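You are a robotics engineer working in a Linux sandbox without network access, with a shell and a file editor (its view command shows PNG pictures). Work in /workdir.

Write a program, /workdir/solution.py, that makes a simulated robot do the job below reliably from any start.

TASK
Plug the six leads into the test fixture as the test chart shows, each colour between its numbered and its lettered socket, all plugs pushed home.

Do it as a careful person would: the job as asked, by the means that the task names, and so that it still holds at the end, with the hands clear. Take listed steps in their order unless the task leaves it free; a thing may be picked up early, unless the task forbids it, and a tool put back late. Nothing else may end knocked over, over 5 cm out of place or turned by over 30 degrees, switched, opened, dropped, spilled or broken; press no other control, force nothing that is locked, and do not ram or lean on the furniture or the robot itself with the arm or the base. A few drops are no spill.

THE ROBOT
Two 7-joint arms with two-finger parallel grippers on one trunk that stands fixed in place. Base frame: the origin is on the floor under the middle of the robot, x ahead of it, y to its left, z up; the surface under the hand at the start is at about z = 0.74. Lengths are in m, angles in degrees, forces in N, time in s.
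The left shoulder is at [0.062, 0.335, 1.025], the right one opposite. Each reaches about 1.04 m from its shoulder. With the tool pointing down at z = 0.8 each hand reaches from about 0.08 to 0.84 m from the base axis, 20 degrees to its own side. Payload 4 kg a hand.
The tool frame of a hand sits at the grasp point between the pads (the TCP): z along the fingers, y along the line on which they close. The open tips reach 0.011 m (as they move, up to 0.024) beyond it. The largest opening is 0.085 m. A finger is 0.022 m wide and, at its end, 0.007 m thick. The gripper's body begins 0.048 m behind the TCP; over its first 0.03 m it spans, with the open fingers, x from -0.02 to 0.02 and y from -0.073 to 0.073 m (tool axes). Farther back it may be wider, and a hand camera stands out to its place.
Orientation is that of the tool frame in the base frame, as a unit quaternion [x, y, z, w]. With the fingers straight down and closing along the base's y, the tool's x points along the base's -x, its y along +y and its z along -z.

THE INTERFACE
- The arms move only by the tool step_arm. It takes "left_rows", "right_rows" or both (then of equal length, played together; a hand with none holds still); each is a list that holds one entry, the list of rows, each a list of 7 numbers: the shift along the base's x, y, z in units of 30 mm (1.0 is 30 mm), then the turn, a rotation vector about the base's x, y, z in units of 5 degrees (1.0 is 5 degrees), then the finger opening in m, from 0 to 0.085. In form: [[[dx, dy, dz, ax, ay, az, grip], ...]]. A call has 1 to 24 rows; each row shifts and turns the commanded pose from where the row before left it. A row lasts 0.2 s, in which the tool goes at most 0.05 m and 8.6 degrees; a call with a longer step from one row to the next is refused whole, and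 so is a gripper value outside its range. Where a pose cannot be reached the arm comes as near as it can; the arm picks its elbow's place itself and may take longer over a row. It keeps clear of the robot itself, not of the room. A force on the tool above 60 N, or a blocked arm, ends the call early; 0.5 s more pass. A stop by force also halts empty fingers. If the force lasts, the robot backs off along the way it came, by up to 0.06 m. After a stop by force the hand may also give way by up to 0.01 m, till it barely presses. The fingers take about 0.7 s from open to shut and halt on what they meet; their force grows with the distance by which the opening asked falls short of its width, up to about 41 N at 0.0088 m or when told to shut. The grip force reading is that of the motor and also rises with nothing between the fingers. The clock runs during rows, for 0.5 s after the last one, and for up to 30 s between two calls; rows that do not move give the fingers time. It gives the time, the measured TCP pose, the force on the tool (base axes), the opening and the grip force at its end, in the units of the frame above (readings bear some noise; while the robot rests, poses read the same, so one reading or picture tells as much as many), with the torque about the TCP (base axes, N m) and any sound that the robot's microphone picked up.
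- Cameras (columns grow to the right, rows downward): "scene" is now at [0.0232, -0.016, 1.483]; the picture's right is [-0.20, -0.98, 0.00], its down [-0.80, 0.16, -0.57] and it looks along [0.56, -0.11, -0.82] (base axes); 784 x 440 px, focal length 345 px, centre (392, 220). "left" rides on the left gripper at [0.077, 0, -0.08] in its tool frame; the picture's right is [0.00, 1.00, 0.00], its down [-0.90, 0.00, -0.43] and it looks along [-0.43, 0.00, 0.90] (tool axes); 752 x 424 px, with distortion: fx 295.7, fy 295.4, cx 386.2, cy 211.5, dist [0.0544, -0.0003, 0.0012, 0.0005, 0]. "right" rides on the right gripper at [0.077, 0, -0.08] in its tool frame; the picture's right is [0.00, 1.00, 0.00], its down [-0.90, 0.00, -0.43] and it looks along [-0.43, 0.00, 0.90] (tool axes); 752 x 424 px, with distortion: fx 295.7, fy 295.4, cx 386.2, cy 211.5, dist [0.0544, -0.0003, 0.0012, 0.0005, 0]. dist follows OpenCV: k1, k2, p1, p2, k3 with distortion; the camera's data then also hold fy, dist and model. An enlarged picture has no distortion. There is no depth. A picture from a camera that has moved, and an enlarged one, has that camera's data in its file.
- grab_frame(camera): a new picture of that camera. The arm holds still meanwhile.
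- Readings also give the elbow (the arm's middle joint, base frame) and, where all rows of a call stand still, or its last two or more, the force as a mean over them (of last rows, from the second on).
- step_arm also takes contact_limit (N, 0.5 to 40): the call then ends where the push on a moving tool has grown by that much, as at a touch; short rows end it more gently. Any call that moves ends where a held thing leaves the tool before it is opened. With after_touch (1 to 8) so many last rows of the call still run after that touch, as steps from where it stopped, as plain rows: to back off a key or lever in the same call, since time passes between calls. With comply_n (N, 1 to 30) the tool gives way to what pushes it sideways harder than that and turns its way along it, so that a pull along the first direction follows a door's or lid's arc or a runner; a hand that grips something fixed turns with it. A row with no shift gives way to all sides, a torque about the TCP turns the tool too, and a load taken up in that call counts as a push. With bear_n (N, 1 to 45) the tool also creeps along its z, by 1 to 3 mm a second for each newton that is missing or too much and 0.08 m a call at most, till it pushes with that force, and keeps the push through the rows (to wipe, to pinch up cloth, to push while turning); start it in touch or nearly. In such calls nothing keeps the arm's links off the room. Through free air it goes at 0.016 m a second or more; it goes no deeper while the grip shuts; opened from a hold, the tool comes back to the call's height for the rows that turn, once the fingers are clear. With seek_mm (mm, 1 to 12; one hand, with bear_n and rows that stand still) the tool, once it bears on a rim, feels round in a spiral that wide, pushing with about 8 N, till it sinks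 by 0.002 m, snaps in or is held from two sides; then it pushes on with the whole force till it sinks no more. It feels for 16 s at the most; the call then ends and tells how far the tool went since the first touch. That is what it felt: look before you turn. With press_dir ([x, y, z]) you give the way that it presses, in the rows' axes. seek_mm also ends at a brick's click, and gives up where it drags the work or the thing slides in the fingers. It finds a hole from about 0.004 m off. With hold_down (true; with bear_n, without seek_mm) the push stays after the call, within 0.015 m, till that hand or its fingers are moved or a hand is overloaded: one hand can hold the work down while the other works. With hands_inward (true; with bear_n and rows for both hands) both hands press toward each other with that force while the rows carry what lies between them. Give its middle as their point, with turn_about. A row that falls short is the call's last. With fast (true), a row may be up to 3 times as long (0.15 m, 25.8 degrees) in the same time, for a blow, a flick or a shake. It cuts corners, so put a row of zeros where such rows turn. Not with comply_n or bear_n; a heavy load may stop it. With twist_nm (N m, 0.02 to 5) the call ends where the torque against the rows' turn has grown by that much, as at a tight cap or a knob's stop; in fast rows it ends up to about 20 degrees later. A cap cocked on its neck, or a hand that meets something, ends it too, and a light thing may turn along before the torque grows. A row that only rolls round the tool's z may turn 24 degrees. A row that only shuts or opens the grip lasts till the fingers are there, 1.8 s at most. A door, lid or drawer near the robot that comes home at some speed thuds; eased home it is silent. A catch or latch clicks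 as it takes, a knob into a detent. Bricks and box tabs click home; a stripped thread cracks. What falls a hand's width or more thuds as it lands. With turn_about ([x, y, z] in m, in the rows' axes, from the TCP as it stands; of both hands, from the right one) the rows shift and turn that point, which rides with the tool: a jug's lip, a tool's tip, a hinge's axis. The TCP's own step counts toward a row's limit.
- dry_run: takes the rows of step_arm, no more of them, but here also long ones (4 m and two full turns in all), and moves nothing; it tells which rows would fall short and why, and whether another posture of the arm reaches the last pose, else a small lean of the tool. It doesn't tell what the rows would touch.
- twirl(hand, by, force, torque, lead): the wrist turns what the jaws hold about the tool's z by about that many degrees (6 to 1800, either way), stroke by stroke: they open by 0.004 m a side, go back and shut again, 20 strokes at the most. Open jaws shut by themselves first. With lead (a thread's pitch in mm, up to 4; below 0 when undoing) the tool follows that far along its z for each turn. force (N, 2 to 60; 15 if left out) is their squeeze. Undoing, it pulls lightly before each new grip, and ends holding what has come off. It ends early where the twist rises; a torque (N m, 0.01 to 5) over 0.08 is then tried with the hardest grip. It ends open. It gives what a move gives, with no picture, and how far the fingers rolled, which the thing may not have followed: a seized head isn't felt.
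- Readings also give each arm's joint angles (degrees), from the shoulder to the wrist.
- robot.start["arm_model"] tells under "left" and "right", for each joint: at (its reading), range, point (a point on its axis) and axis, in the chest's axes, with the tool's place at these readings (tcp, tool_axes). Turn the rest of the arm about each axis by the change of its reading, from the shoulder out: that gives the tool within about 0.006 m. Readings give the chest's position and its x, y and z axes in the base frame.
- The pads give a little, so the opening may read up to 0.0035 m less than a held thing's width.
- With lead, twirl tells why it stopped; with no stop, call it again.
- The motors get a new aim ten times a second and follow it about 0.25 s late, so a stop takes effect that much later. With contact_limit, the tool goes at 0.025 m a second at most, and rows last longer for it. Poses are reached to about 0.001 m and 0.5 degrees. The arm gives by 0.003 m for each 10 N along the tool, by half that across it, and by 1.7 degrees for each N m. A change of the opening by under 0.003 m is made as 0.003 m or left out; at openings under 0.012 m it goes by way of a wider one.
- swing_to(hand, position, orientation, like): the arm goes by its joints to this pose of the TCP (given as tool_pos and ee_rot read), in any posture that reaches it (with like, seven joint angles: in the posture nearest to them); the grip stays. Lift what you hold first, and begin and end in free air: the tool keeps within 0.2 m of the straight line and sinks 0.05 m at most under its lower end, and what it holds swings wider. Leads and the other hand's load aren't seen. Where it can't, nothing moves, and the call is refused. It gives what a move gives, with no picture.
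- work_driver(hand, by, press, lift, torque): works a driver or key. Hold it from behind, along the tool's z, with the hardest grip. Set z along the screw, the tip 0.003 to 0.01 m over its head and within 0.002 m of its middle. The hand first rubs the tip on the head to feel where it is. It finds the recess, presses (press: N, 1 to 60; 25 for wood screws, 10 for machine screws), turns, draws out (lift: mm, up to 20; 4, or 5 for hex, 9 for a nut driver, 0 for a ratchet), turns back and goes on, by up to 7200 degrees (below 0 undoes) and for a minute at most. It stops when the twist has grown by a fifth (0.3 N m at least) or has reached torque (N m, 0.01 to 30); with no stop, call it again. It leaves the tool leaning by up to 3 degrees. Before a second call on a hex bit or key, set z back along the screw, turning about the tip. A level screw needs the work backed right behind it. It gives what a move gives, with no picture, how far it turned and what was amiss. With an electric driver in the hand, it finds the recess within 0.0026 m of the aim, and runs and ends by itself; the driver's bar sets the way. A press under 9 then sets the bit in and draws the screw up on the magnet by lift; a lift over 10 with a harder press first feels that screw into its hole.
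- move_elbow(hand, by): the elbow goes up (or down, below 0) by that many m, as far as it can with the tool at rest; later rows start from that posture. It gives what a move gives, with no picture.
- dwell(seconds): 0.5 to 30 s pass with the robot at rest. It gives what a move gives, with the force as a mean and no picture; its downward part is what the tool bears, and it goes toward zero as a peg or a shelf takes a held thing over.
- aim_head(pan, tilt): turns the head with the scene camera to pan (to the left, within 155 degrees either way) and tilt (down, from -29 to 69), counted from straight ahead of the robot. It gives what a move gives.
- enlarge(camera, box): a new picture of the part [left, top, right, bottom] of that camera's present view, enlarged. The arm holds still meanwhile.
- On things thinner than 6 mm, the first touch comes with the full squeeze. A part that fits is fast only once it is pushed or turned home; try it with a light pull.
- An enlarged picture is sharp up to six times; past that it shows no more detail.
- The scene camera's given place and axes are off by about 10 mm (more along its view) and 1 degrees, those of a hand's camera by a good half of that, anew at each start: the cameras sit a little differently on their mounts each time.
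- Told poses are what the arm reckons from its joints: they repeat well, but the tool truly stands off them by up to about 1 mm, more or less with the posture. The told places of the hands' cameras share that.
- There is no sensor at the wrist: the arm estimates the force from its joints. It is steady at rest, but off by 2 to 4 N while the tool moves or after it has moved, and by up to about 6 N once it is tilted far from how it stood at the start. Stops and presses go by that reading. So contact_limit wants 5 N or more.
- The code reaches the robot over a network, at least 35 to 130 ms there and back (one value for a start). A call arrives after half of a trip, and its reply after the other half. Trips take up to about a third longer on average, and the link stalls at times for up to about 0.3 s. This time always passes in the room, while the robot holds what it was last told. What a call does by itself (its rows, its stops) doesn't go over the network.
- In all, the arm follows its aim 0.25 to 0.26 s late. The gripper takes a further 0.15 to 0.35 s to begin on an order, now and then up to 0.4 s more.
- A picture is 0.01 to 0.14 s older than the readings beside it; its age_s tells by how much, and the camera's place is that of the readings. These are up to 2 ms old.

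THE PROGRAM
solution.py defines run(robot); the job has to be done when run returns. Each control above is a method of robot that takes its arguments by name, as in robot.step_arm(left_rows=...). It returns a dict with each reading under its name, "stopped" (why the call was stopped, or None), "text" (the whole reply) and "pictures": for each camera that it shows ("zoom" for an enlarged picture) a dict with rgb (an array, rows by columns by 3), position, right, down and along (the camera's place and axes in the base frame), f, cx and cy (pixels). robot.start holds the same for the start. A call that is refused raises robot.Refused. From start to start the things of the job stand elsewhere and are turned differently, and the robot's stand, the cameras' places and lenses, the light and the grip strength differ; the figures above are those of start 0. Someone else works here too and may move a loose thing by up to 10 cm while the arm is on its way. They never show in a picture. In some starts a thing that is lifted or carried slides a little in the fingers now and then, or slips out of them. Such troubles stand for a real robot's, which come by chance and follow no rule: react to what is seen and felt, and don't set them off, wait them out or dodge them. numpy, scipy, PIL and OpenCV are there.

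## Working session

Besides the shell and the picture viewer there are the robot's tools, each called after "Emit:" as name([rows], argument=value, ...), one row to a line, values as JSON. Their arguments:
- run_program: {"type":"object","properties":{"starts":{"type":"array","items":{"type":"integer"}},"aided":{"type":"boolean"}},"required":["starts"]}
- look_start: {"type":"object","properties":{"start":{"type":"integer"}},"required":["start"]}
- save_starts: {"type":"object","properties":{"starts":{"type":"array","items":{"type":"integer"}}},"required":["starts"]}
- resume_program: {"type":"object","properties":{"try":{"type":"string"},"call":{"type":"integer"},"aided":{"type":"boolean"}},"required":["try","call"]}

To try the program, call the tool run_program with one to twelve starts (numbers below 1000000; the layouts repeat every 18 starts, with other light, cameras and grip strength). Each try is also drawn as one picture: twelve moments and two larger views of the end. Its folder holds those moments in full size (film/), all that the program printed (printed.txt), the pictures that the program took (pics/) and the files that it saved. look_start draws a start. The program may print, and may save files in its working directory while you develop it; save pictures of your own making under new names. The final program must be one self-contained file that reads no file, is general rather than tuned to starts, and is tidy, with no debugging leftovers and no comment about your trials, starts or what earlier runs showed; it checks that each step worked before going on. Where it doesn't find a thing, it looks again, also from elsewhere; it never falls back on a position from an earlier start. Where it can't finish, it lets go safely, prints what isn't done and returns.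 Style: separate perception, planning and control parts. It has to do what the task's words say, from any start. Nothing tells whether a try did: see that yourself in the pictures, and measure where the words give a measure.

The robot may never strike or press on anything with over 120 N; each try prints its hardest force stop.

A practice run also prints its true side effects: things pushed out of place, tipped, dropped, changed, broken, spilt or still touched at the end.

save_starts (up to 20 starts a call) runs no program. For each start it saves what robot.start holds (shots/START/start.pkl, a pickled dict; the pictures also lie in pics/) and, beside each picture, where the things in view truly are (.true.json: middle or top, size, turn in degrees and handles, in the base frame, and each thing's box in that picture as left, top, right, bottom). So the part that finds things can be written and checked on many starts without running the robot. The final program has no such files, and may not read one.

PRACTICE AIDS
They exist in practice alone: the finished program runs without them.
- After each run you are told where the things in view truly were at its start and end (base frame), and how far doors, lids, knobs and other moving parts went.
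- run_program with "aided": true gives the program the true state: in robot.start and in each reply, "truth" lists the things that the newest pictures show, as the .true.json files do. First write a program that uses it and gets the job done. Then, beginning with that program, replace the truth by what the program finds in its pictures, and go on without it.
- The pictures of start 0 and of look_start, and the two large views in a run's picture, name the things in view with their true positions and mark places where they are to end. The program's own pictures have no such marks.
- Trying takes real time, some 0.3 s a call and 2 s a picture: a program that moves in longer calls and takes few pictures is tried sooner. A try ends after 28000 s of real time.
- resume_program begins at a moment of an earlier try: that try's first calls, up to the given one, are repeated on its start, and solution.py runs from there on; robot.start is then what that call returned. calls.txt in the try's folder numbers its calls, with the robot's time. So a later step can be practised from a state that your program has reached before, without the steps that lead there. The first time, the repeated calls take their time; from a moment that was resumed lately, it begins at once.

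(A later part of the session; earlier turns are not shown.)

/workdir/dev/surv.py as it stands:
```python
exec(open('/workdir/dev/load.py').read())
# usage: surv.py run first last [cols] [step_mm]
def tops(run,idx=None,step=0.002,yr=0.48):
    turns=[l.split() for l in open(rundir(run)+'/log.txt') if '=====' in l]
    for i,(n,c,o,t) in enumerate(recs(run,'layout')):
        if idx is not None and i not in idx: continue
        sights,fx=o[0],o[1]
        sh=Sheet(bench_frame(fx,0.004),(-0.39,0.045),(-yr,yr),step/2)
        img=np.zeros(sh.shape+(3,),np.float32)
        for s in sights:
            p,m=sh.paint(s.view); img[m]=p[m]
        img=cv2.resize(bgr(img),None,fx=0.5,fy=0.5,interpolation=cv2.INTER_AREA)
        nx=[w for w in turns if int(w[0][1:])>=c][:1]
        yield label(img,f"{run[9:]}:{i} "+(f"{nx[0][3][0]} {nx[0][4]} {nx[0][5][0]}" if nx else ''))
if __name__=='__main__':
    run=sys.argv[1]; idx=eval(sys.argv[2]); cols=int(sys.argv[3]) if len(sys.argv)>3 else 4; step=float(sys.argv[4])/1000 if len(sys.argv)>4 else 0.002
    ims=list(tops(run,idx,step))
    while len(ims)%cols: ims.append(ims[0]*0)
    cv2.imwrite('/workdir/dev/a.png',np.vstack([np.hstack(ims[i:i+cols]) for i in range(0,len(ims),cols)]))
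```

```bash
cd /workdir && cat dev/turns.py; python3 dev/turns.py 021 | cut -c1-900
```

```text
import sys,re,glob
def turns(r):
    out=[];cur=None
    for l in open(f'/workdir/runs/{r}/log.txt'):
        w=l.split()
        if '=====' in l:
            cur=dict(call=int(w[0][1:]),n=('k' if w[4]=='black' else w[4][0])+w[5][0].upper(),h=w[3][0],f='A'*(w[3]=='aside'),lines=[]);out.append(cur)
        if cur is None: continue
        cur['lines'].append(l)
        if 'measure_plug' in l and 'None' not in l:
            a=[float(x) for x in re.search(r'\| (.*?)\)',l).group(1).split()]
            if abs(a[1])>8: cur['f']+=f'p{a[1]:.0f}'
            if abs(a[2])>12: cur['f']+=f'r{a[2]:.0f}'
        if '] grasp' in l and '[0. 0. 0.]' not in l: cur['f']+='e'
        if 'stay=True' in l: cur['f']+='s'
        if 'resting_pose' in l: cur['f']+='R'
        if '] hand_over' in l: cur['f']+='H'
        if 'SLACK' in l: cur['f']+='~'
        if 'first touch' in l: cur['f']+='k'
        if 'TRAPPED' in l: cur['f']+='T'
        if '] plug_in' in l and 'raised' not in l: cur['f']+='+' if 'snap' in l else '-'
        if '] press_home' in l and 'raised' not in l: cur['f']+='P+' if 'snap' in l else 'P-'
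        if 'PRINT' in l and 'plug:' in l: cur['f']+='!'+''.join(x[0] for x in l.split('plug: ')[1].split()[-3:])
        if 'SOCKET' in l: cur['f']+=f'<{w[3]}{w[4][0]}>'
        if 'MISSING' in l: cur['f']+='?'
    return out
if __name__=='__main__':
    if len(sys.argv)==2:
        for d in sorted(glob.glob(f'/workdir/runs/{sys.argv[1]}_*'),key=lambda d:int(d.split('start')[1])):
            r=d.split('/')[-1];print(r[9:]+':',*[(f"{i}." if t['f']!='+' else '')+t['n']+(':'+t['f'] if t['f']!='+' else '') for i,t in enumerate(turns(r))])
    else:
        T=turns(sys.argv[1])
        for i in eval(sys.argv[2]):
            for l in T[i]['lines']:
                if not re.search(r'(step_arm|swing_to) stops so far[^|]*$',l) and 'ORDER' not in l and 'cord_on -' not in l and 'raised' not in l and not ('fit_plug 3' in l): print(l.rstrip()[:int(sys.argv[3]) if len(sys.argv)>3 else 210])
42: kB wT yB oB oT yT wB 7.kT:e+ 8.rB:AR rT rB 11.bT:AR bB bT
47: 0.kB:e+ yB oB oT wT 5.yT:s yT wB 8.kT:s 9.kT:r-16k+ 10.rB:AR rT rB 13.bT:AR bB bT
50: wT oT yT yB kT kB oB 7.wB:e+ 8.rB:AR rT rB 11.bT:AR? 12.bB:+? 13.bT:r74s~~~~!rhb?
51: wT oT yT yB 4.kT:s 5.kT:s 6.kT:s 7.kT:s 8.kT:e!dos 9.oB:eR 10.oB:p-9+ 11.bT:AR bB 13.kB:e!dos 14.kB:e!t3m 15.kT:e+ bT 17.kB:+<Fe>? 18.wB:s? 19.wB:+? 20.kB:!fcb? 21.kB:!fcb? 22.kB:!fcb? 23.kB:!fcb? 24.rB:AR? 25.rT:+? 26.rB:+? 27.kB:!fcb? 28.kB:!fcb? 29.kB:!fcb? 30.kB:!fcb? 31.kB:!fcb? 32.kB:!fcb? 33.kB:!fcb? 34.kB:!fcb? 35.kB:!fcb? 36.kB:!fcb? 37.kB:!fcb? 38.kB:!fcb? 39.kB:!fcb? 40.kB:!fcb?
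52: kB oB oT wT yT yB kT 7.wB:ek+ 8.rB:Ase 9.rB:AR rT rB 12.bT:AR bB bT
53: kB wT oT yT kT oB yB 7.wB:eR 8.wB:p-9+ 9.rB:AR rT rB 12.bT:AR bB bT
55: kB wT oB oT yT 5.kT:s 6.kT:s 7.kT:s 8.kT:R 9.yB:e!ihm 10.yB:e!ihm 11.yB:s yB 13.kT:r-48Hk+ wB 15.bT:AR bB bT 18.rB:AR rT rB
57: yB oT kT kB 4.oB:e!ihm 5.oB:s 6.oB:T oB wB wT yT 11.rB:AR rT 13.bT:A!ihm 14.bT:As 15.bT:AR rB bB 18.bT:r-89r-89H+
59: oT wT yT yB kB 5.oB:R kT 7.oB:p-27+ wB 9.bT:AR 10.bB:e+ 11.bT:p-31r-24+ 12.rB:AR rT rB
61: kB oB oT yB wT 5.yT:ek+ 6.kT:e+ wB 8.bT:AR 9.bB:e+ 10.bT:p-23+ 11.rB:AR rT rB
63: wT yT yB 3.kB:e+ oB 5.oT:s oT 7.kT:e!ihm 8.kT:e!ihm 9.kT:eR 10.kT:p-33r-25!t0m 11.bT:Ase!t0m 12.bT:A!tti 13.bT:A!tti bB 15.kT:p-24r35p-24r-31R wB 17.rB:AR rT 19.kT:r-19!t2m 20.kT:r-48Hk+ 21.bT:!tti 22.bT:!tti 23.bT:!tti 24.bT:!tti rB 26.bT:!tti 27.bT:!tti 28.bT:!tti 29.bT:!tti 30.bT:!tti 31.bT:!tti 32.bT:!tti 33.bT:!tti 34.bT:!tti 35.bT:!tti 36.bT:!tti 37.bT:!tti 38.bT:!tti
66: oB oT wT kB yT yB 6.kT:r-23e!ihm 7.kT:r29e!ihm 8.wB:ek+ 9.rB:AR rT rB 12.kT:r-30s~~~~!rhb 13.bT:AR bB 15.bT:p-28+ 16.kT:se 17.kT:e+
```

```bash
cd /workdir; python3 dev/turns.py 021_start50 '[11,12,13]' 230 | cut -c1-260
```

```text
[492 851s] ===== aside blue two-pin (611.4 -316.1 746.8 | -52.5 0.0 0.0) q0.93
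[501 862s] measure_plug blue two-pin (611.7 -316.9 746.9 | -55.4 -0.0 -0.0) q0.96 (1.8s)
[501 862s] inspect right
[501 862s] way_out [-11.  11.   5.] stay=False
[505 869s] grasp (-28.0 -0.0 -3.1 | -0.0 15.0 0.0) open 19 yaw -55 snag 0 entry [0. 0. 0.]
[506 869s] fit_plug 1 blue two-pin (611.6 -316.4 746.9 | -55.6 0.0 0.0) q0.42 moved (-0.5 0.2 -0.1 | -0.2 0.0 0.0) (0.1s)
[508 872s] took (27.8 -0.0 -4.5 | 0.0 -15.2 0.0) 3.1
[512 878s] resting_pose (398.6 -94.2 743.9 | 59.9 15.2 0.0)
[523 911s] __init__ blub(-123,-315,-60,q0.8) MISSING {('blue', 'two-pin')}
[565 974s] ===== plain blue barrel (551.4 -325.1 746.8 | -60.0 0.0 0.0) q0.79
[574 983s] measure_plug blue barrel (553.0 -326.2 746.9 | -57.4 0.0 0.0) q0.92 (1.7s)
[574 983s] inspect right
[574 983s] way_out [-6. 14.  5.] stay=False
[578 989s] grasp (-5.0 -0.0 -3.2 | 0.0 12.0 -0.0) open 23 yaw -57 snag 0 entry [0. 0. 0.]
[579 989s] fit_plug 1 blue barrel (551.8 -324.2 748.6 | -56.9 -0.0 -0.0) q0.78 moved (-2.4 0.1 1.7 | 0.5 -0.0 -0.0) (0.1s)
[581 992s] took (6.1 -0.0 2.0 | 0.0 -12.2 0.0) 12.7
[586 1005s] fit_plug 1 blue barrel (535.4 -140.0 828.0 | -0.3 -11.2 0.2) q0.84 moved (-1.4 0.2 0.0 | -0.0 1.1 0.0) (0.1s)
[592 1016s]    step_arm heard: snap
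[597 1020s] plug_in -14.4,0.2,0.5/-1N -5.3,0.6,0.6/6N -3.4,0.9,0.7/13N -3.2,0.9,0.7/14N -3.1,0.8,0.7/15N 0.7,0.8,0.3/13N*snap 0.8,0.9,-0.0/1N 0.8,0.8,-0.0/2N 0.8,0.8,0.1/2N 0.8,0.8,0.1/2N 1.9,0.9,1.1/-1N
[603 1032s] __init__  MISSING {('blue', 'two-pin')}
[645 1098s] ===== plain blue two-pin (682.5 -148.2 746.8 | 0.0 0.0 0.0) q0.15
[654 1108s] measure_plug blue two-pin (661.2 -139.1 787.7 | 3.9 -5.5 73.7) q0.35 (2.9s)
[654 1108s] inspect right
[654 1108s] way_out [-60.  25.   5.] stay=True
[658 1116s] grasp (-32.2 -6.6 -3.4 | 4.1 5.5 -73.7) open 18 yaw -0 snag 0 entry [0. 0. 0.]
[660 1119s] took (32.8 0.0 4.6 | 0.0 -5.3 90.0) 2.9
[661 1120s]    step_arm stopped in row 2 (right hand): the force on the tool changed by as much as was asked; the commanded pose now lies on the row's line, as far along as the tool got
[661 1120s] give_slack SLACK
[662 1122s]    step_arm stopped in row 2 (right hand): the force on the tool changed by as much as was asked; the commanded pose now lies on the row's line, as far along as the tool got
[662 1122s] give_slack SLACK
[664 1125s]    step_arm stopped in row 1 (right hand): the force on the tool changed by as much as was asked; the commanded pose now lies on the row's line, as far along as the tool got
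[664 1125s] give_slack SLACK
[665 1126s]    step_arm stopped in row 1 (right hand): the force on the tool changed by as much as was asked; the commanded pose now lies on the row's line, as far along as the tool got
[665 1126s] give_slack SLACK
[667 1128s]    step_arm stopped in row 4 (right hand): the force on the tool changed by as much as was asked; the commanded pose now lies on the row's line, as far along as the tool got
[668 1129s] PRINT blue two-pin plug: something holds the right hand back
[674 1140s] __init__  MISSING {('blue', 'two-pin')}
[716 1205s] PRINT Not plugged in: blue two-pin
[716 1205s] real 2331
```

```bash
cd /workdir && python3 dev/turns.py 021_start63 '[10,11,12,14,21,38]' 230 | cut -c1-260
```

```text
[372 749s] ===== plain black two-pin (416.3 155.9 746.7 | 90.0 0.0 0.0) q0.75
[381 772s] measure_plug black two-pin (411.3 153.0 756.1 | 73.9 -33.2 -25.1) q0.89 (2.5s)
[381 772s] inspect left
[381 772s] way_out [  6. -14.   5.] stay=False
[385 781s] grasp (8.6 -0.0 6.5 | 0.0 -15.0 0.1) open 29 yaw 65 snag 0 entry [0. 0. 0.]
[386 781s] fit_plug 1 black two-pin (411.6 151.8 752.8 | 74.2 -33.2 -25.1) q0.84 moved (0.9 0.9 -3.3 | 0.2 0.1 -0.2) (0.1s)
[389 786s] PRINT black two-pin plug: the fingers shut to 0.0 mm
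[395 800s] __init__ blat(-200,70,90,q0.6) blub(-123,-285,-68,q0.9) blut(-65,-188,-82,q0.9) redb(-76,295,-22,q0.9) redt(-52,350,-22,q0.9) whib(-55,142,22,q1.0)
[395 800s] ===== aside blue two-pin (559.9 -98.3 746.7 | -82.5 0.0 0.0) q0.92
[404 822s] measure_plug blue two-pin (559.4 -96.9 746.4 | -86.2 -0.0 0.0) q0.85 (4.4s)
[404 822s] inspect right
[404 822s] way_out [-55.   0.   5.] stay=True
[409 833s] grasp (-64.1 -2.0 -2.9 | 6.0 15.0 0.0) open 13 yaw -80 snag 55 entry [-24.   0.  14.]
[412 838s] PRINT blue two-pin plug: the fingers shut to 0.0 mm
[419 852s] __init__ blat(-188,74,75,q0.7) blub(-123,-285,-68,q0.9) blut(-58,-186,-82,q0.9) redb(-76,295,-22,q0.9) redt(-52,350,-22,q0.9) whib(-55,142,22,q1.0)
[419 852s] ===== aside blue two-pin (566.9 -96.3 746.7 | -82.5 0.0 0.0) q0.94
[428 873s] measure_plug blue two-pin (566.8 -96.2 746.4 | -85.6 -0.0 0.0) q0.81 (4.2s)
[428 873s] inspect right
[428 873s] PRINT blue two-pin plug: there is no way to take it
[434 887s] __init__ blat(-188,73,75,q0.7) blub(-123,-285,-68,q0.9) blut(-58,-186,-82,q0.9) redb(-76,295,-22,q0.9) redt(-52,350,-22,q0.9) whib(-55,142,22,q1.0)
[449 922s] ===== plain blue barrel (501.7 -195.2 746.7 | -67.5 0.0 0.0) q0.91
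[458 943s] measure_plug blue barrel (501.9 -194.7 746.4 | -69.1 0.0 -0.0) q0.94 (2.0s)
[458 943s] inspect right
[458 943s] way_out [-6. 14.  5.] stay=False
[462 950s] grasp (-5.0 -0.0 -3.2 | 0.0 12.0 0.0) open 23 yaw -69 snag 0 entry [0. 0. 0.]
[463 950s] fit_plug 1 blue barrel (501.0 -192.8 747.6 | -69.2 -0.0 -0.0) q0.87 moved (-2.1 -0.1 1.2 | -0.2 -0.0 -0.0) (0.2s)
[465 954s] took (5.2 -0.0 1.8 | 0.0 -11.8 0.0) 12.7
[470 965s] fit_plug 1 blue barrel (485.5 -39.7 827.8 | -0.4 -11.2 0.2) q0.83 moved (-0.4 0.6 0.7 | -0.3 0.4 0.1) (0.1s)
[477 978s]    step_arm heard: snap
[482 982s] plug_in -15.3,0.0,0.0/1N -6.1,0.5,-0.1/13N -5.5,0.5,0.3/16N -5.0,0.4,0.3/18N -5.0,0.6,0.3/19N -4.6,0.7,0.1/21N -0.8,0.3,-0.7/-3N*snap -0.8,0.3,-0.6/2N -0.8,0.3,-0.6/2N -0.8,0.3,-0.6/2N -0.8,0.3,-0.6/2N -0.5,-0.8,-0.3/1N
[488 995s] __init__ blat(-191,77,75,q0.7) blut(-58,-186,-82,q0.9) redb(-76,295,-22,q0.9) redt(-52,350,-22,q0.9) whib(-55,142,22,q1.0)
[710 1495s] ===== plain blue two-pin (565.9 -94.3 746.7 | -75.0 0.0 0.0) q0.94
[719 1514s] measure_plug blue two-pin (567.3 -95.3 747.0 | -73.5 -0.0 0.0) q0.97 (1.9s)
[719 1514s] inspect left
[719 1514s] PRINT blue two-pin plug: there is no way to take it
[725 1527s] __init__ blut(-59,-184,-75,q0.9) redb(-281,20,-82,q0.9)
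[984 2026s] ===== plain blue two-pin (567.9 -94.3 746.7 | -75.0 0.0 0.0) q0.89
[993 2039s] measure_plug blue two-pin (567.5 -93.6 746.4 | -78.8 0.0 -0.0) q0.78 (3.0s)
[993 2039s] inspect right
[993 2039s] PRINT blue two-pin plug: there is no way to take it
[999 2053s] __init__ blut(-57,-184,-75,q0.9)
[999 2053s] PRINT Not plugged in: blue two-pin
[999 2053s] real 3690
```

```bash
cd /workdir && cat dev/survm.py dev/ends.py dev/load.py; cat dev/hook2.py
```

```text
exec(open('/workdir/dev/surv.py').read().split("if __name__")[0])
# usage: survm.py NNN '{start:[idx]}' cols step
ims=[im for s,idx in eval(sys.argv[2]).items() for im in tops(f'{sys.argv[1]}_start{s}',idx,float(sys.argv[4])/1000)]
cols=int(sys.argv[3])
while len(ims)%cols: ims.append(ims[0]*0)
cv2.imwrite('/workdir/dev/a.png',np.vstack([np.hstack(ims[i:i+cols]) for i in range(0,len(ims),cols)]))
exec(open('/workdir/dev/load.py').read())
# ends.py NNN : the last face view of each try
ims=[]
for d in sorted(glob.glob(f'/workdir/runs/{sys.argv[1]}_*'),key=lambda d:int(d.split('start')[1])):
    fs=sorted(glob.glob(d+'/pics/*zoom.png'),key=lambda f:int(os.path.basename(f).split('_')[0]))
    im=cv2.imread(fs[-3]);h=im.shape[0]
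    im=cv2.resize(im,(900,int(900*h/im.shape[1])));h=im.shape[0]
    ims.append(label(cv2.getRectSubPix(im,(900,150),(450,h/2)),d.split('_')[-1]))
if len(ims)%2: ims.append(ims[0]*0)
cv2.imwrite('/workdir/dev/a.png',np.vstack([np.hstack(ims[i:i+2]) for i in range(0,len(ims),2)]))
import pickle,sys,glob,time,os
exec(''.join(open(f).read() for f in sorted(glob.glob('/workdir/src/*.py'))))
sys.path.insert(0,'/workdir/dev');from mont import montage
np.set_printoptions(precision=4,suppress=True,linewidth=170)
def _f(fr): return 'None' if fr is None else f"({fr.origin[0]*1000:.1f} {fr.origin[1]*1000:.1f} {fr.origin[2]*1000:.1f} | {fr.yaw:.1f} {fr.pitch:.1f} {fr.roll:.1f})"
fmt=_f
def fp(p): return 'None' if p is None else f"{p.colour} {p.kind} {_f(p.frame)} q{p.quality:.2f}"
class Pic(dict):
    def __missing__(s,k):
        if k!='rgb':raise KeyError(k)
        s['rgb']=cv2.imread(s['file'])[...,::-1].copy();return s['rgb']
def rundir(r): return f'/workdir/runs/{r}'
def recs(r,name=None):
    d=rundir(r);files=sorted((f for f in glob.glob(d+'/pics/*.png') if not os.path.basename(f).startswith('000')),key=lambda f:int(os.path.basename(f).split('_')[0]))
    def un(o):
        if isinstance(o,dict):
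            if '__c' in o:
                x=object.__new__(globals()[o['__c']]);x.__dict__.update({k:un(v) for k,v in o.items() if k!='__c'});return x
            if 'along' in o and 'n' in o: return Pic(o,file=files[o['n']] if o['n']<len(files) else None)
            return {k:un(v) for k,v in o.items()}
        if isinstance(o,(list,tuple,set)):return type(o)(un(v) for v in o)
        return o
    with open(d+'/rec.pkl','rb') as f:
        while True:
            try:n,c,o,t=pickle.load(f)
            except EOFError:return
            if name is None or n==name or n in name.split(','): yield n,c,un(o),{x['name']:x for x in t or []}
def bgr(a): return np.clip(a,0,255).astype(np.uint8)[...,::-1].copy()
def label(i,t): cv2.putText(i,str(t),(3,15),0,0.5,(0,0,0),3);cv2.putText(i,str(t),(3,15),0,0.5,(0,255,255),1);return i
_watch('fit_plug', lambda a, r: f"{len(a[0])} {_p(r)} moved {_f(a[1].frame.relate(r.frame))}" + _tr(r))
_watch('find_clutter')
_watch('measure_plug', lambda a, r: _p(r))
_watch('cord_on', lambda a, r: 'TRAPPED' if r else '-')
_watch('read_chart', lambda a, r: ' '.join(c + s for (c, k), s in r.items()))
def _tr(p):
    t = {x['name']: x for x in _S['truth'] or []}.get(f'{p.colour} {p.kind} plug')
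    return '' if t is None else f" TRUE d{np.round((p.frame.origin - t['centre']) * 1000, 1)} yaw {wrap(t['yaw'] + 90):.0f} tilt {t.get('tilt')}"
def _method(cls, name, say):
    fn = getattr(cls, name)
    def g(*a, **k):
        try: r = fn(*a, **k)
        except Exception as e:
            log(name, 'raised', repr(e)); raise
        s = say(a, r)
        if s: log(name, s)
        return r
    setattr(cls, name, g)
def _lay(a, r):
    record('layout', *a[1:], a[0].plugs)
    miss = set(a[4]) - set(a[0].plugs)
    return ' '.join(f"{p.colour[:3]}{p.kind[0]}({(a[2].inner(p.frame.origin)[0]*1000):.0f},{(a[2].inner(p.frame.origin)[1]*1000):.0f},{p.frame.yaw:.0f},q{p.quality:.1f})" for _, p in sorted(a[0].plugs.items())) + (f' MISSING {miss}' if miss else '')
_method(Layout, '__init__', _lay)
def _ord(a, r):
    o = a[0]; loose = o.loose; out = []
    while loose:
        n = min(loose, key=lambda n: o.trouble(n, loose)); out.append(('k' if n[0] == 'black' else n[0][0]) + n[1][0].upper()); loose = loose - {n}
    return 'ORDER ' + ' '.join(out) + f' {o.remainder(o.loose):.1f}'
_method(Order, '__init__', _ord)
_sp = socket_state
def socket_state(*a):
    r = _sp(*a)
    if r != HOME: log('SOCKET', a[3], r); record('socket_state', a, r)
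    return r
_h = Job.handle
def _handle(s, plug, layout, aside):
    log('=====', 'aside' if aside else 'plain', _p(plug)); return _h(s, plug, layout, aside)
Job.handle = _handle
_t = Hand.take
def _take(s, plug, grasp, *a):
    log('grasp', _f(plug.frame.relate(grasp.pose)), f'open {grasp.opening*1000:.0f} yaw {grasp.pose.yaw:.0f} snag {hindrance(grasp, _S["clutter"]):.0f} entry {np.round(np.array(grasp.entry)*1000)}'); record('grasp', plug, grasp)
    r = _t(s, plug, grasp, *a); log('took', _f(r.frame), f'{s.arm.opening*1000:.1f}'); return r
Hand.take = _take
_method(Hand, 'inspect', lambda a, r: _S.update(clutter=r[1]) or a[0].name)
_method(Planner, 'way_out', lambda a, r: f'{np.round((r.origin-a[3].pose.origin)*1000)} stay={a[5]}')
_method(Planner, 'resting_pose', lambda a, r: _f(r))
_method(Job, 'hand_over', lambda a, r: f'{r[0].name} {_f(r[1].frame)} {r[0].arm.opening*1000:.1f}')
_method(Hand, 'give_slack', lambda a, r: 'SLACK')
_ph = Hand.press_home
def _press_home(s, grasp, strain):
    _S['trace'] = []; _S['home'] = grasp.pose.origin + 0.006 * s.fixture.axes[:, 0]; log('press grasp', _f(s.fixture.relate(grasp.pose)))
    try: return _ph(s, grasp, strain)
    finally: log('press_home', ' '.join(_S.pop('trace')))
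Hand.press_home = _press_home
_pi = Hand.plug_in
def _plug_in(s, held, seat):
    _S['trace'] = []; _S['home'] = s.fixture.carry(seat).carry(held.frame.relate(Frame(np.zeros(3)))).origin
    try: return _pi(s, held, seat)
    finally: log('plug_in', ' '.join(_S.pop('trace')))
Hand.plug_in = _plug_in
def _rd(a, r):
    arm = a[0]
    if 'trace' in _S:
        d = (arm.pose.origin - _S['home']) * 1000
        _S['trace'].append(f"{d[0]:.1f},{d[1]:.1f},{d[2]:.1f}/{-arm.force[0]:.0f}N" + ('*' + str(a[1]['heard']) if a[1].get('heard') else ''))
_method(Arm, 'read', _rd)
import builtins as _b
def print(*a, **k):
    if 'file' not in k: log('PRINT', *a)
    _b.print(*a, **k)
_run = run
def run(robot):
    t = _time.time()
    try: _run(_Spy(robot))
    except Exception:
        log(_tb.format_exc()); raise
    log('real', round(_time.time() - t))
```

```bash
cd /workdir && python3 dev/survm.py 021 '{50:[11,12,13,14],63:[0,11,21,38]}' 2 1.2
```

```text
(no output)
```

View /workdir/dev/a.png

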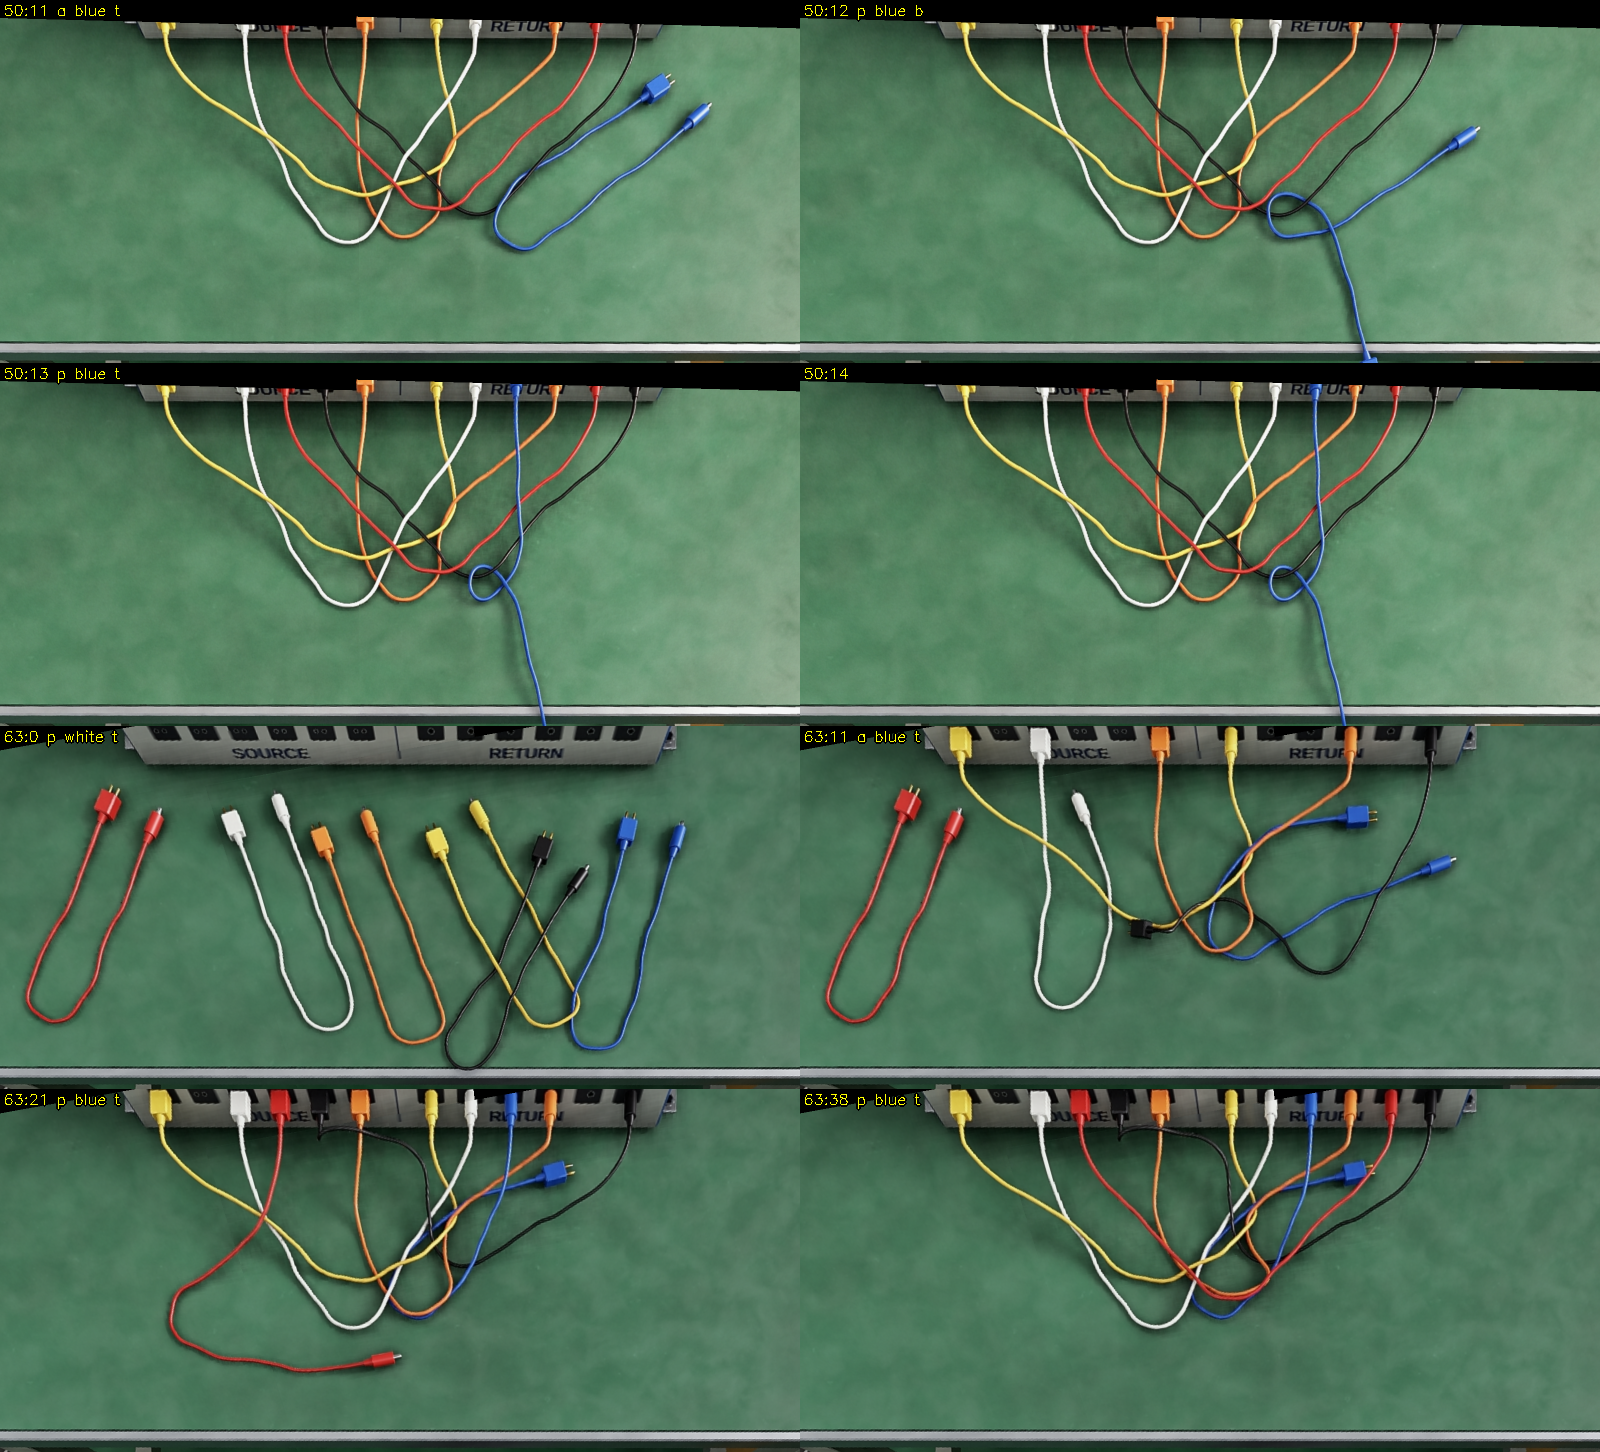

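```bash
cd /workdir; sed -n 506,524p runs/021_start50/calls.txt | cut -c1-330; ls runs/021_start50 runs/021_start50/film; grep -n "^\[50[5-9]\|^\[51\|^\[52[0-3]" runs/021_start50/log.txt | cut -c1-250
```

```text
506 869.2 s enlarge
507 871.1 s step_arm
508 872.5 s step_arm
509 873.8 s step_arm
510 877.4 s step_arm
511 877.4 s enlarge
512 878.2 s step_arm
513 889.1 s step_arm
514 890.5 s step_arm
515 891.8 s step_arm
516 894.0 s step_arm
517 902.3 s step_arm
518 903.0 s step_arm
519 907.1 s step_arm
520 910.7 s swing_to
521 910.8 s enlarge
522 911.0 s enlarge
523 911.2 s enlarge
524 916.5 s step_arm
runs/021_start50:
calls.txt
film
film.png
log.txt
pics
printed.txt
rec.pkl
solution.py

runs/021_start50/film:
00_0s.png
01_25s.png
02_63s.png
03_110s.png
04_172s.png
05_258s.png
06_372s.png
07_538s.png
08_750s.png
09_889s.png
10_1041s.png
11_1205s.png
3:[51 57s] calibrate mount [  6.7   1.3  -9.9   7.8 -11.   -6.4] (674.4 -10.8 790.4 | -0.0 0.0 0.0) err 0.23 n 7 (5.6s)
169:[505 869s] grasp (-28.0 -0.0 -3.1 | -0.0 15.0 0.0) open 19 yaw -55 snag 0 entry [0. 0. 0.]
170:[506 869s] fit_plug 1 blue two-pin (611.6 -316.4 746.9 | -55.6 0.0 0.0) q0.42 moved (-0.5 0.2 -0.1 | -0.2 0.0 0.0) (0.1s)
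171:[508 872s] took (27.8 -0.0 -4.5 | 0.0 -15.2 0.0) 3.1
172:[511 877s] cord_on - (0.0s)
173:[512 878s] resting_pose (398.6 -94.2 743.9 | 59.9 15.2 0.0)
174:[523 911s] __init__ blub(-123,-315,-60,q0.8) MISSING {('blue', 'two-pin')}
```

```bash
cd /workdir && cat src/60_control.py src/50_plan.py
```

```text
# ======================================================================================
# Control
# ======================================================================================

TOOL_AXES = np.diag([-1.0, 1.0, -1.0])  # the robot's tool frame within a hand's Frame
ROW_SHIFT, ROW_TURN, MOST_ROWS = 0.03, 5.0, 24
TOUCH = 10.0  # N; clearly more than the force reading wanders
STIFFNESS, MOST_STRAIN = 2000.0, 0.024  # N/m with which an arm gives under its own push, and how far it may give


def tool_pose(pose):
    """The TCP's place and rotation for a pose of the finger tips."""
    return pose.outer(FINGER_TIP * UP), Rotation.from_matrix(pose.axes @ TOOL_AXES)


def path_rows(start, poses, opening, step, turn):
    """Rows for step_arm that lead through these poses, at most `step` m and `turn` degrees each.

    How the hand leans is blended apart from its yaw, so that the wrist does not swing out as it turns.
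    """
    def state(pose):
        return np.r_[pose.origin, pose.yaw, Rotation.from_matrix(pose.axes @ axes(-pose.yaw)).as_rotvec(degrees=True)]

    path = [state(start)]
    for pose in poses:
        change = state(pose) - path[-1]
        count = max(1, np.linalg.norm(change[:3]) / step, (abs(change[3]) + np.linalg.norm(change[4:])) / turn)
        path += list(np.linspace(path[-1], state(pose), int(np.ceil(count)) + 1)[1:])
    tools = [tool_pose(Frame.of(at[:3], Rotation.from_rotvec(at[4:], degrees=True).as_matrix() @ axes(at[3]))) for at in path]
    return [np.r_[(p1 - p0) / ROW_SHIFT, (r1 * r0.inv()).as_rotvec(degrees=True) / ROW_TURN, opening].tolist()
            for (p0, r0), (p1, r1) in zip(tools, tools[1:])]


class Arm:
    """One arm. `aim` is the pose that it was told to take, `pose` the one that it reads."""

    def __init__(self, robot, hand):
        self.robot, self.hand = robot, hand
        self.aim, self.snapped = Frame(np.zeros(3)), False
        self.read(robot.start)
        self.aim, self.idle_force = self.pose, self.force
        self.grip = min(self.opening, WIDE_OPEN)

    def read(self, reply):
        matrix = Rotation.from_quat(reply[f"{self.hand}_ee_rot"]).as_matrix() @ TOOL_AXES
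        self.pose = Frame.of(reply[f"{self.hand}_tool_pos"] - FINGER_TIP * matrix[:, 2], matrix, self.aim.yaw)
        self.force = np.array(reply.get(f"{self.hand}_mean force", reply[f"{self.hand}_ft_force"]))
        self.opening = reply[f"{self.hand}_opening"]
        self.joints = np.array(reply[f"{self.hand}_joint angles"])
        self.snapped |= "snap" in str(reply.get("heard"))

    def play(self, rows, **options):
        """Runs rows; False if they were cut short, which leaves the aim where the arm stands."""
        for first in range(0, len(rows), MOST_ROWS):
            reply = self.robot.step_arm(**{f"{self.hand}_rows": [rows[first:first + MOST_ROWS]]}, **options)
            self.read(reply)
            if reply["stopped"] or "out of reach" in reply["text"]:
                self.aim = self.pose
                return False
        return True

    def try_move(self, *poses, step=0.04, turn=8.0, **options):
        rows = path_rows(self.aim, poses, self.grip, step, turn)
        self.aim = poses[-1]
        return self.play(rows, **options)

    def gets_to(self, *poses, **pace):
        """Moves, and tells whether the hand has really arrived."""
        if self.try_move(*poses, **pace) and self.distance_to(poses[-1]) > 0.003:
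            self.aim = self.pose
            self.try_move(poses[-1], step=0.01)
        return self.distance_to(poses[-1]) < 0.006

    def move(self, *poses, **pace):
        if not self.gets_to(*poses, **pace):
            raise Setback(f"the {self.hand} hand did not get where it was sent")

    def lower_to(self, pose):
        """Comes down to a pose, the last stretch slowly and no further than to a touch."""
        if self.aim.origin[2] > pose.origin[2] + 0.03:
            self.try_move(pose, step=0.012)
        else:
            self.aim = self.pose
            above = pose.shifted(min(self.pose.origin[2] - pose.origin[2], 0.015) * UP)
            self.try_move(above, pose, step=0.005, contact_limit=TOUCH)
        if self.distance_to(pose) > 0.0045:
            raise Setback("the fingers came down on something")

    def push(self, ahead, furthest, force):
        """Pushes step by step until a snap is heard, the force is reached, or the hand is at `furthest` or off its line."""
        longest = 0.007
        while not self.snapped and (self.aim.origin - self.pose.origin) @ ahead < MOST_STRAIN:
            missing, way = force - (self.idle_force - self.force) @ ahead, furthest.origin - self.pose.origin
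            if missing < 1.0 or way @ ahead <= 0 or (np.linalg.norm(np.cross(way, ahead)) > 0.004 and missing < force - 15):
                break
            if not self.try_move(self.aim.shifted(np.clip(missing / STIFFNESS, 0.0015, longest) * ahead), step=0.003):
                break
            longest = 0.004

    def ease_off(self, ahead):
        for _ in range(2):
            self.try_move(self.aim.shifted((self.pose.origin - self.aim.origin) @ ahead * ahead), step=0.008)

    def distance_to(self, pose):
        """How far off a pose the hand is, counting a degree as 1 mm."""
        return max(np.linalg.norm(self.pose.origin - pose.origin), np.abs(self.pose.angles - pose.angles).max() / 1000)

    def can_follow(self, *poses):
        rows = path_rows(self.aim, poses, self.grip, 0.25, 45.0)
        if len(rows) > MOST_ROWS:
            return False
        return "fall short" not in self.robot.dry_run(**{f"{self.hand}_rows": [rows]})["text"]

    def hold_still(self, rows=2, **options):
        return self.play([[0.0] * 6 + [self.grip]] * rows, **options)

        self.grip = float(opening)
        self.hold_still()

    def swing(self, pose, posture):
        """Goes to a pose by the joints, ending in the posture nearest to the one given."""
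        place, rotation = tool_pose(pose)
        reply = self.robot.swing_to(hand=self.hand, position=place.tolist(),
                                    orientation=rotation.as_quat().tolist(), like=list(posture))
        self.aim = pose
        self.read(reply)
        self.aim = self.pose


class Camera:
    """Takes pictures with one camera and applies what is known about its mount and colour cast."""

    def __init__(self, robot, name, arm=None):
        self.robot, self.name, self.arm = robot, name, arm
        self.mount, self.balance = np.zeros(6), np.ones(3)
        self.whole = robot.start["pictures"][name]
        self.pose_at_whole = arm and arm.pose

    def look(self):
        self.whole = self.robot.grab_frame(camera=self.name)["pictures"][self.name]
        self.pose_at_whole = self.arm and self.arm.pose
        return View(self.whole, self.mount, self.balance)

    def look_at(self, points):
        """An enlarged view that holds these points."""
        if self.arm:
            points = self.pose_at_whole.outer(self.arm.pose.inner(points))
        whole = View(self.whole, self.mount)
        pixels = whole.project(points)
        low = np.clip(pixels.min(0), 0, whole.size - 40)
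        high = np.clip(pixels.max(0), low + 40, whole.size)
        reply = self.robot.enlarge(camera=self.name, box=[int(v) for v in (*low, *high)])
        return View(reply["pictures"]["zoom"], self.mount, self.balance)

    def turn_to(self, point):
        """Turns the head toward a point and looks."""
        sight = point - self.whole["position"]
        tilt = np.degrees(np.arctan2(-sight[2], np.hypot(*sight[:2])))
        self.robot.aim_head(pan=float(bearing(sight)), tilt=float(np.clip(tilt, 0, 68)))
        return self.look()


# ======================================================================================
# Planning: where the arms can go
# ======================================================================================

CAMERA_PLACE = np.array([-0.078, 0.0, 0.103])  # a hand's camera, in the hand's Frame
CAMERA_SIGHT = np.array([0.43, 0.0, -0.903])
PARK_POSTURE = (-32, 15, 0, 100, 0, 65, 140)


def park_pose(hand):
    return Frame(np.array([0.4, 0.55 * SIDE[hand], 0.98]), 70.0 * SIDE[hand])


class Reach:
    """Which poses one arm can take with its elbow up.

    The last joint's stops lie about where the hand heads straight away from the shoulder, so from
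    there a hand can turn nearly all the way round to its own side, but only a little to the other.
    """

    def __init__(self, start, hand):
        model = start["arm_model"][hand]
        shoulder, elbow, wrist = np.array(model["point"])[[1, 3, 5]]
        self.hand, self.side = hand, SIDE[hand]
        self.shoulder = start["chest position"] + shoulder
        self.upper, self.lower = np.linalg.norm(elbow - shoulder), np.linalg.norm(wrist - elbow)
        self.hand_length = np.linalg.norm(model["tcp"] - wrist) + FINGER_TIP

    def span(self, pose):
        return pose.outer(self.hand_length * UP) - self.shoulder

    def wound(self, pose):
        """The same pose, with its yaw counted as this arm would come to it."""
        middle = bearing(self.span(pose)) + 145.0 * self.side
        return replace(pose, yaw=middle + wrap(pose.yaw - middle))

    def allows(self, *poses, spare=0.008):
        return all(self.allows_one(pose, spare) for pose in poses)

    def allows_one(self, pose, spare):
        span = self.span(pose)
        length = np.linalg.norm(span)
        if not 0.3 < length < self.upper + self.lower - spare or span[0] < 0.14:
            return False
        bend = np.degrees(np.arccos((length ** 2 + self.lower ** 2 - self.upper ** 2) / (2 * length * self.lower)))
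        turn = pose.yaw - bearing(span)
        turn += wrap(-bearing(span @ pose.axes) - turn)
        return 4.0 - 0.6 * min(bend, 60.0) <= self.side * turn <= 335.0


def looking_pose(target, distance, yaw, pitch, roll=0.0):
    """The hand pose whose camera looks straight at a target."""
    return Frame(target - axes(yaw, pitch, roll) @ (CAMERA_PLACE + distance * CAMERA_SIGHT), yaw, pitch, roll)


def calibration_poses(reach, fixture):
    """Poses that show the sockets with the hand turned in many ways."""
    poses = []
    for distance, yaw, pitch, roll in [(0.27, 0, 45, 0), (0.22, 35, 35, 0), (0.21, 15, 25, 20), (0.23, 5, 12, 0),
                                       (0.21, 0, 25, -20), (0.22, -25, 35, 0), (0.19, 0, 42, 0)]:
        choices = (looking_pose(fixture.outer([0, reach.side * y, 0]), distance,
                                fixture.yaw + reach.side * yaw, pitch, reach.side * roll)
                   for y in np.arange(0.04, 0.25, 0.02))
        poses += [pose for pose in choices if reach.allows(pose)][:1]
    return poses


def close_look_poses(reach, fixture, target, turn=0.0):
    """Poses that show a place on the bench from steeply above and from behind it on both sides.

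    They are turned round the place by `turn` if there is room for that.
    """
    poses, heading = [], fixture.yaw + turn
    for offset, pitch in [((-0.05, 0.0, 0.24), 3.0), ((-0.11, 0.06, 0.19), 10.0), ((-0.11, -0.06, 0.19), 10.0)]:
        for back, yaw in product(sorted(np.arange(-0.12, 0.13, 0.02), key=abs), (10.0, 30.0)):
            yaw = heading + reach.side * yaw
            camera = target + axes(heading) @ (np.array(offset) + back * np.array([-0.7, 0.7 * reach.side, 0.0]))
            pose = Frame(camera - axes(yaw, pitch + 100 * back) @ CAMERA_PLACE, yaw, pitch + 100 * back)
            if reach.allows(pose) and not (turn and (fixture.inner(pose.origin)[0] > -0.06 or abs(back) > 0.07)):
                poses.append(pose)
                break
    return close_look_poses(reach, fixture, target) if turn and len(poses) < 3 else poses


def turn_along(reach, fixture, plug):
    """By how much to turn the close looks so that they go along a plug, as the fingers will."""
    turn = (reach.side * (plug.frame.yaw - fixture.yaw) + 45) % 180 - 45
    return reach.side * min(turn - 10, 100) * (turn > 35)
```

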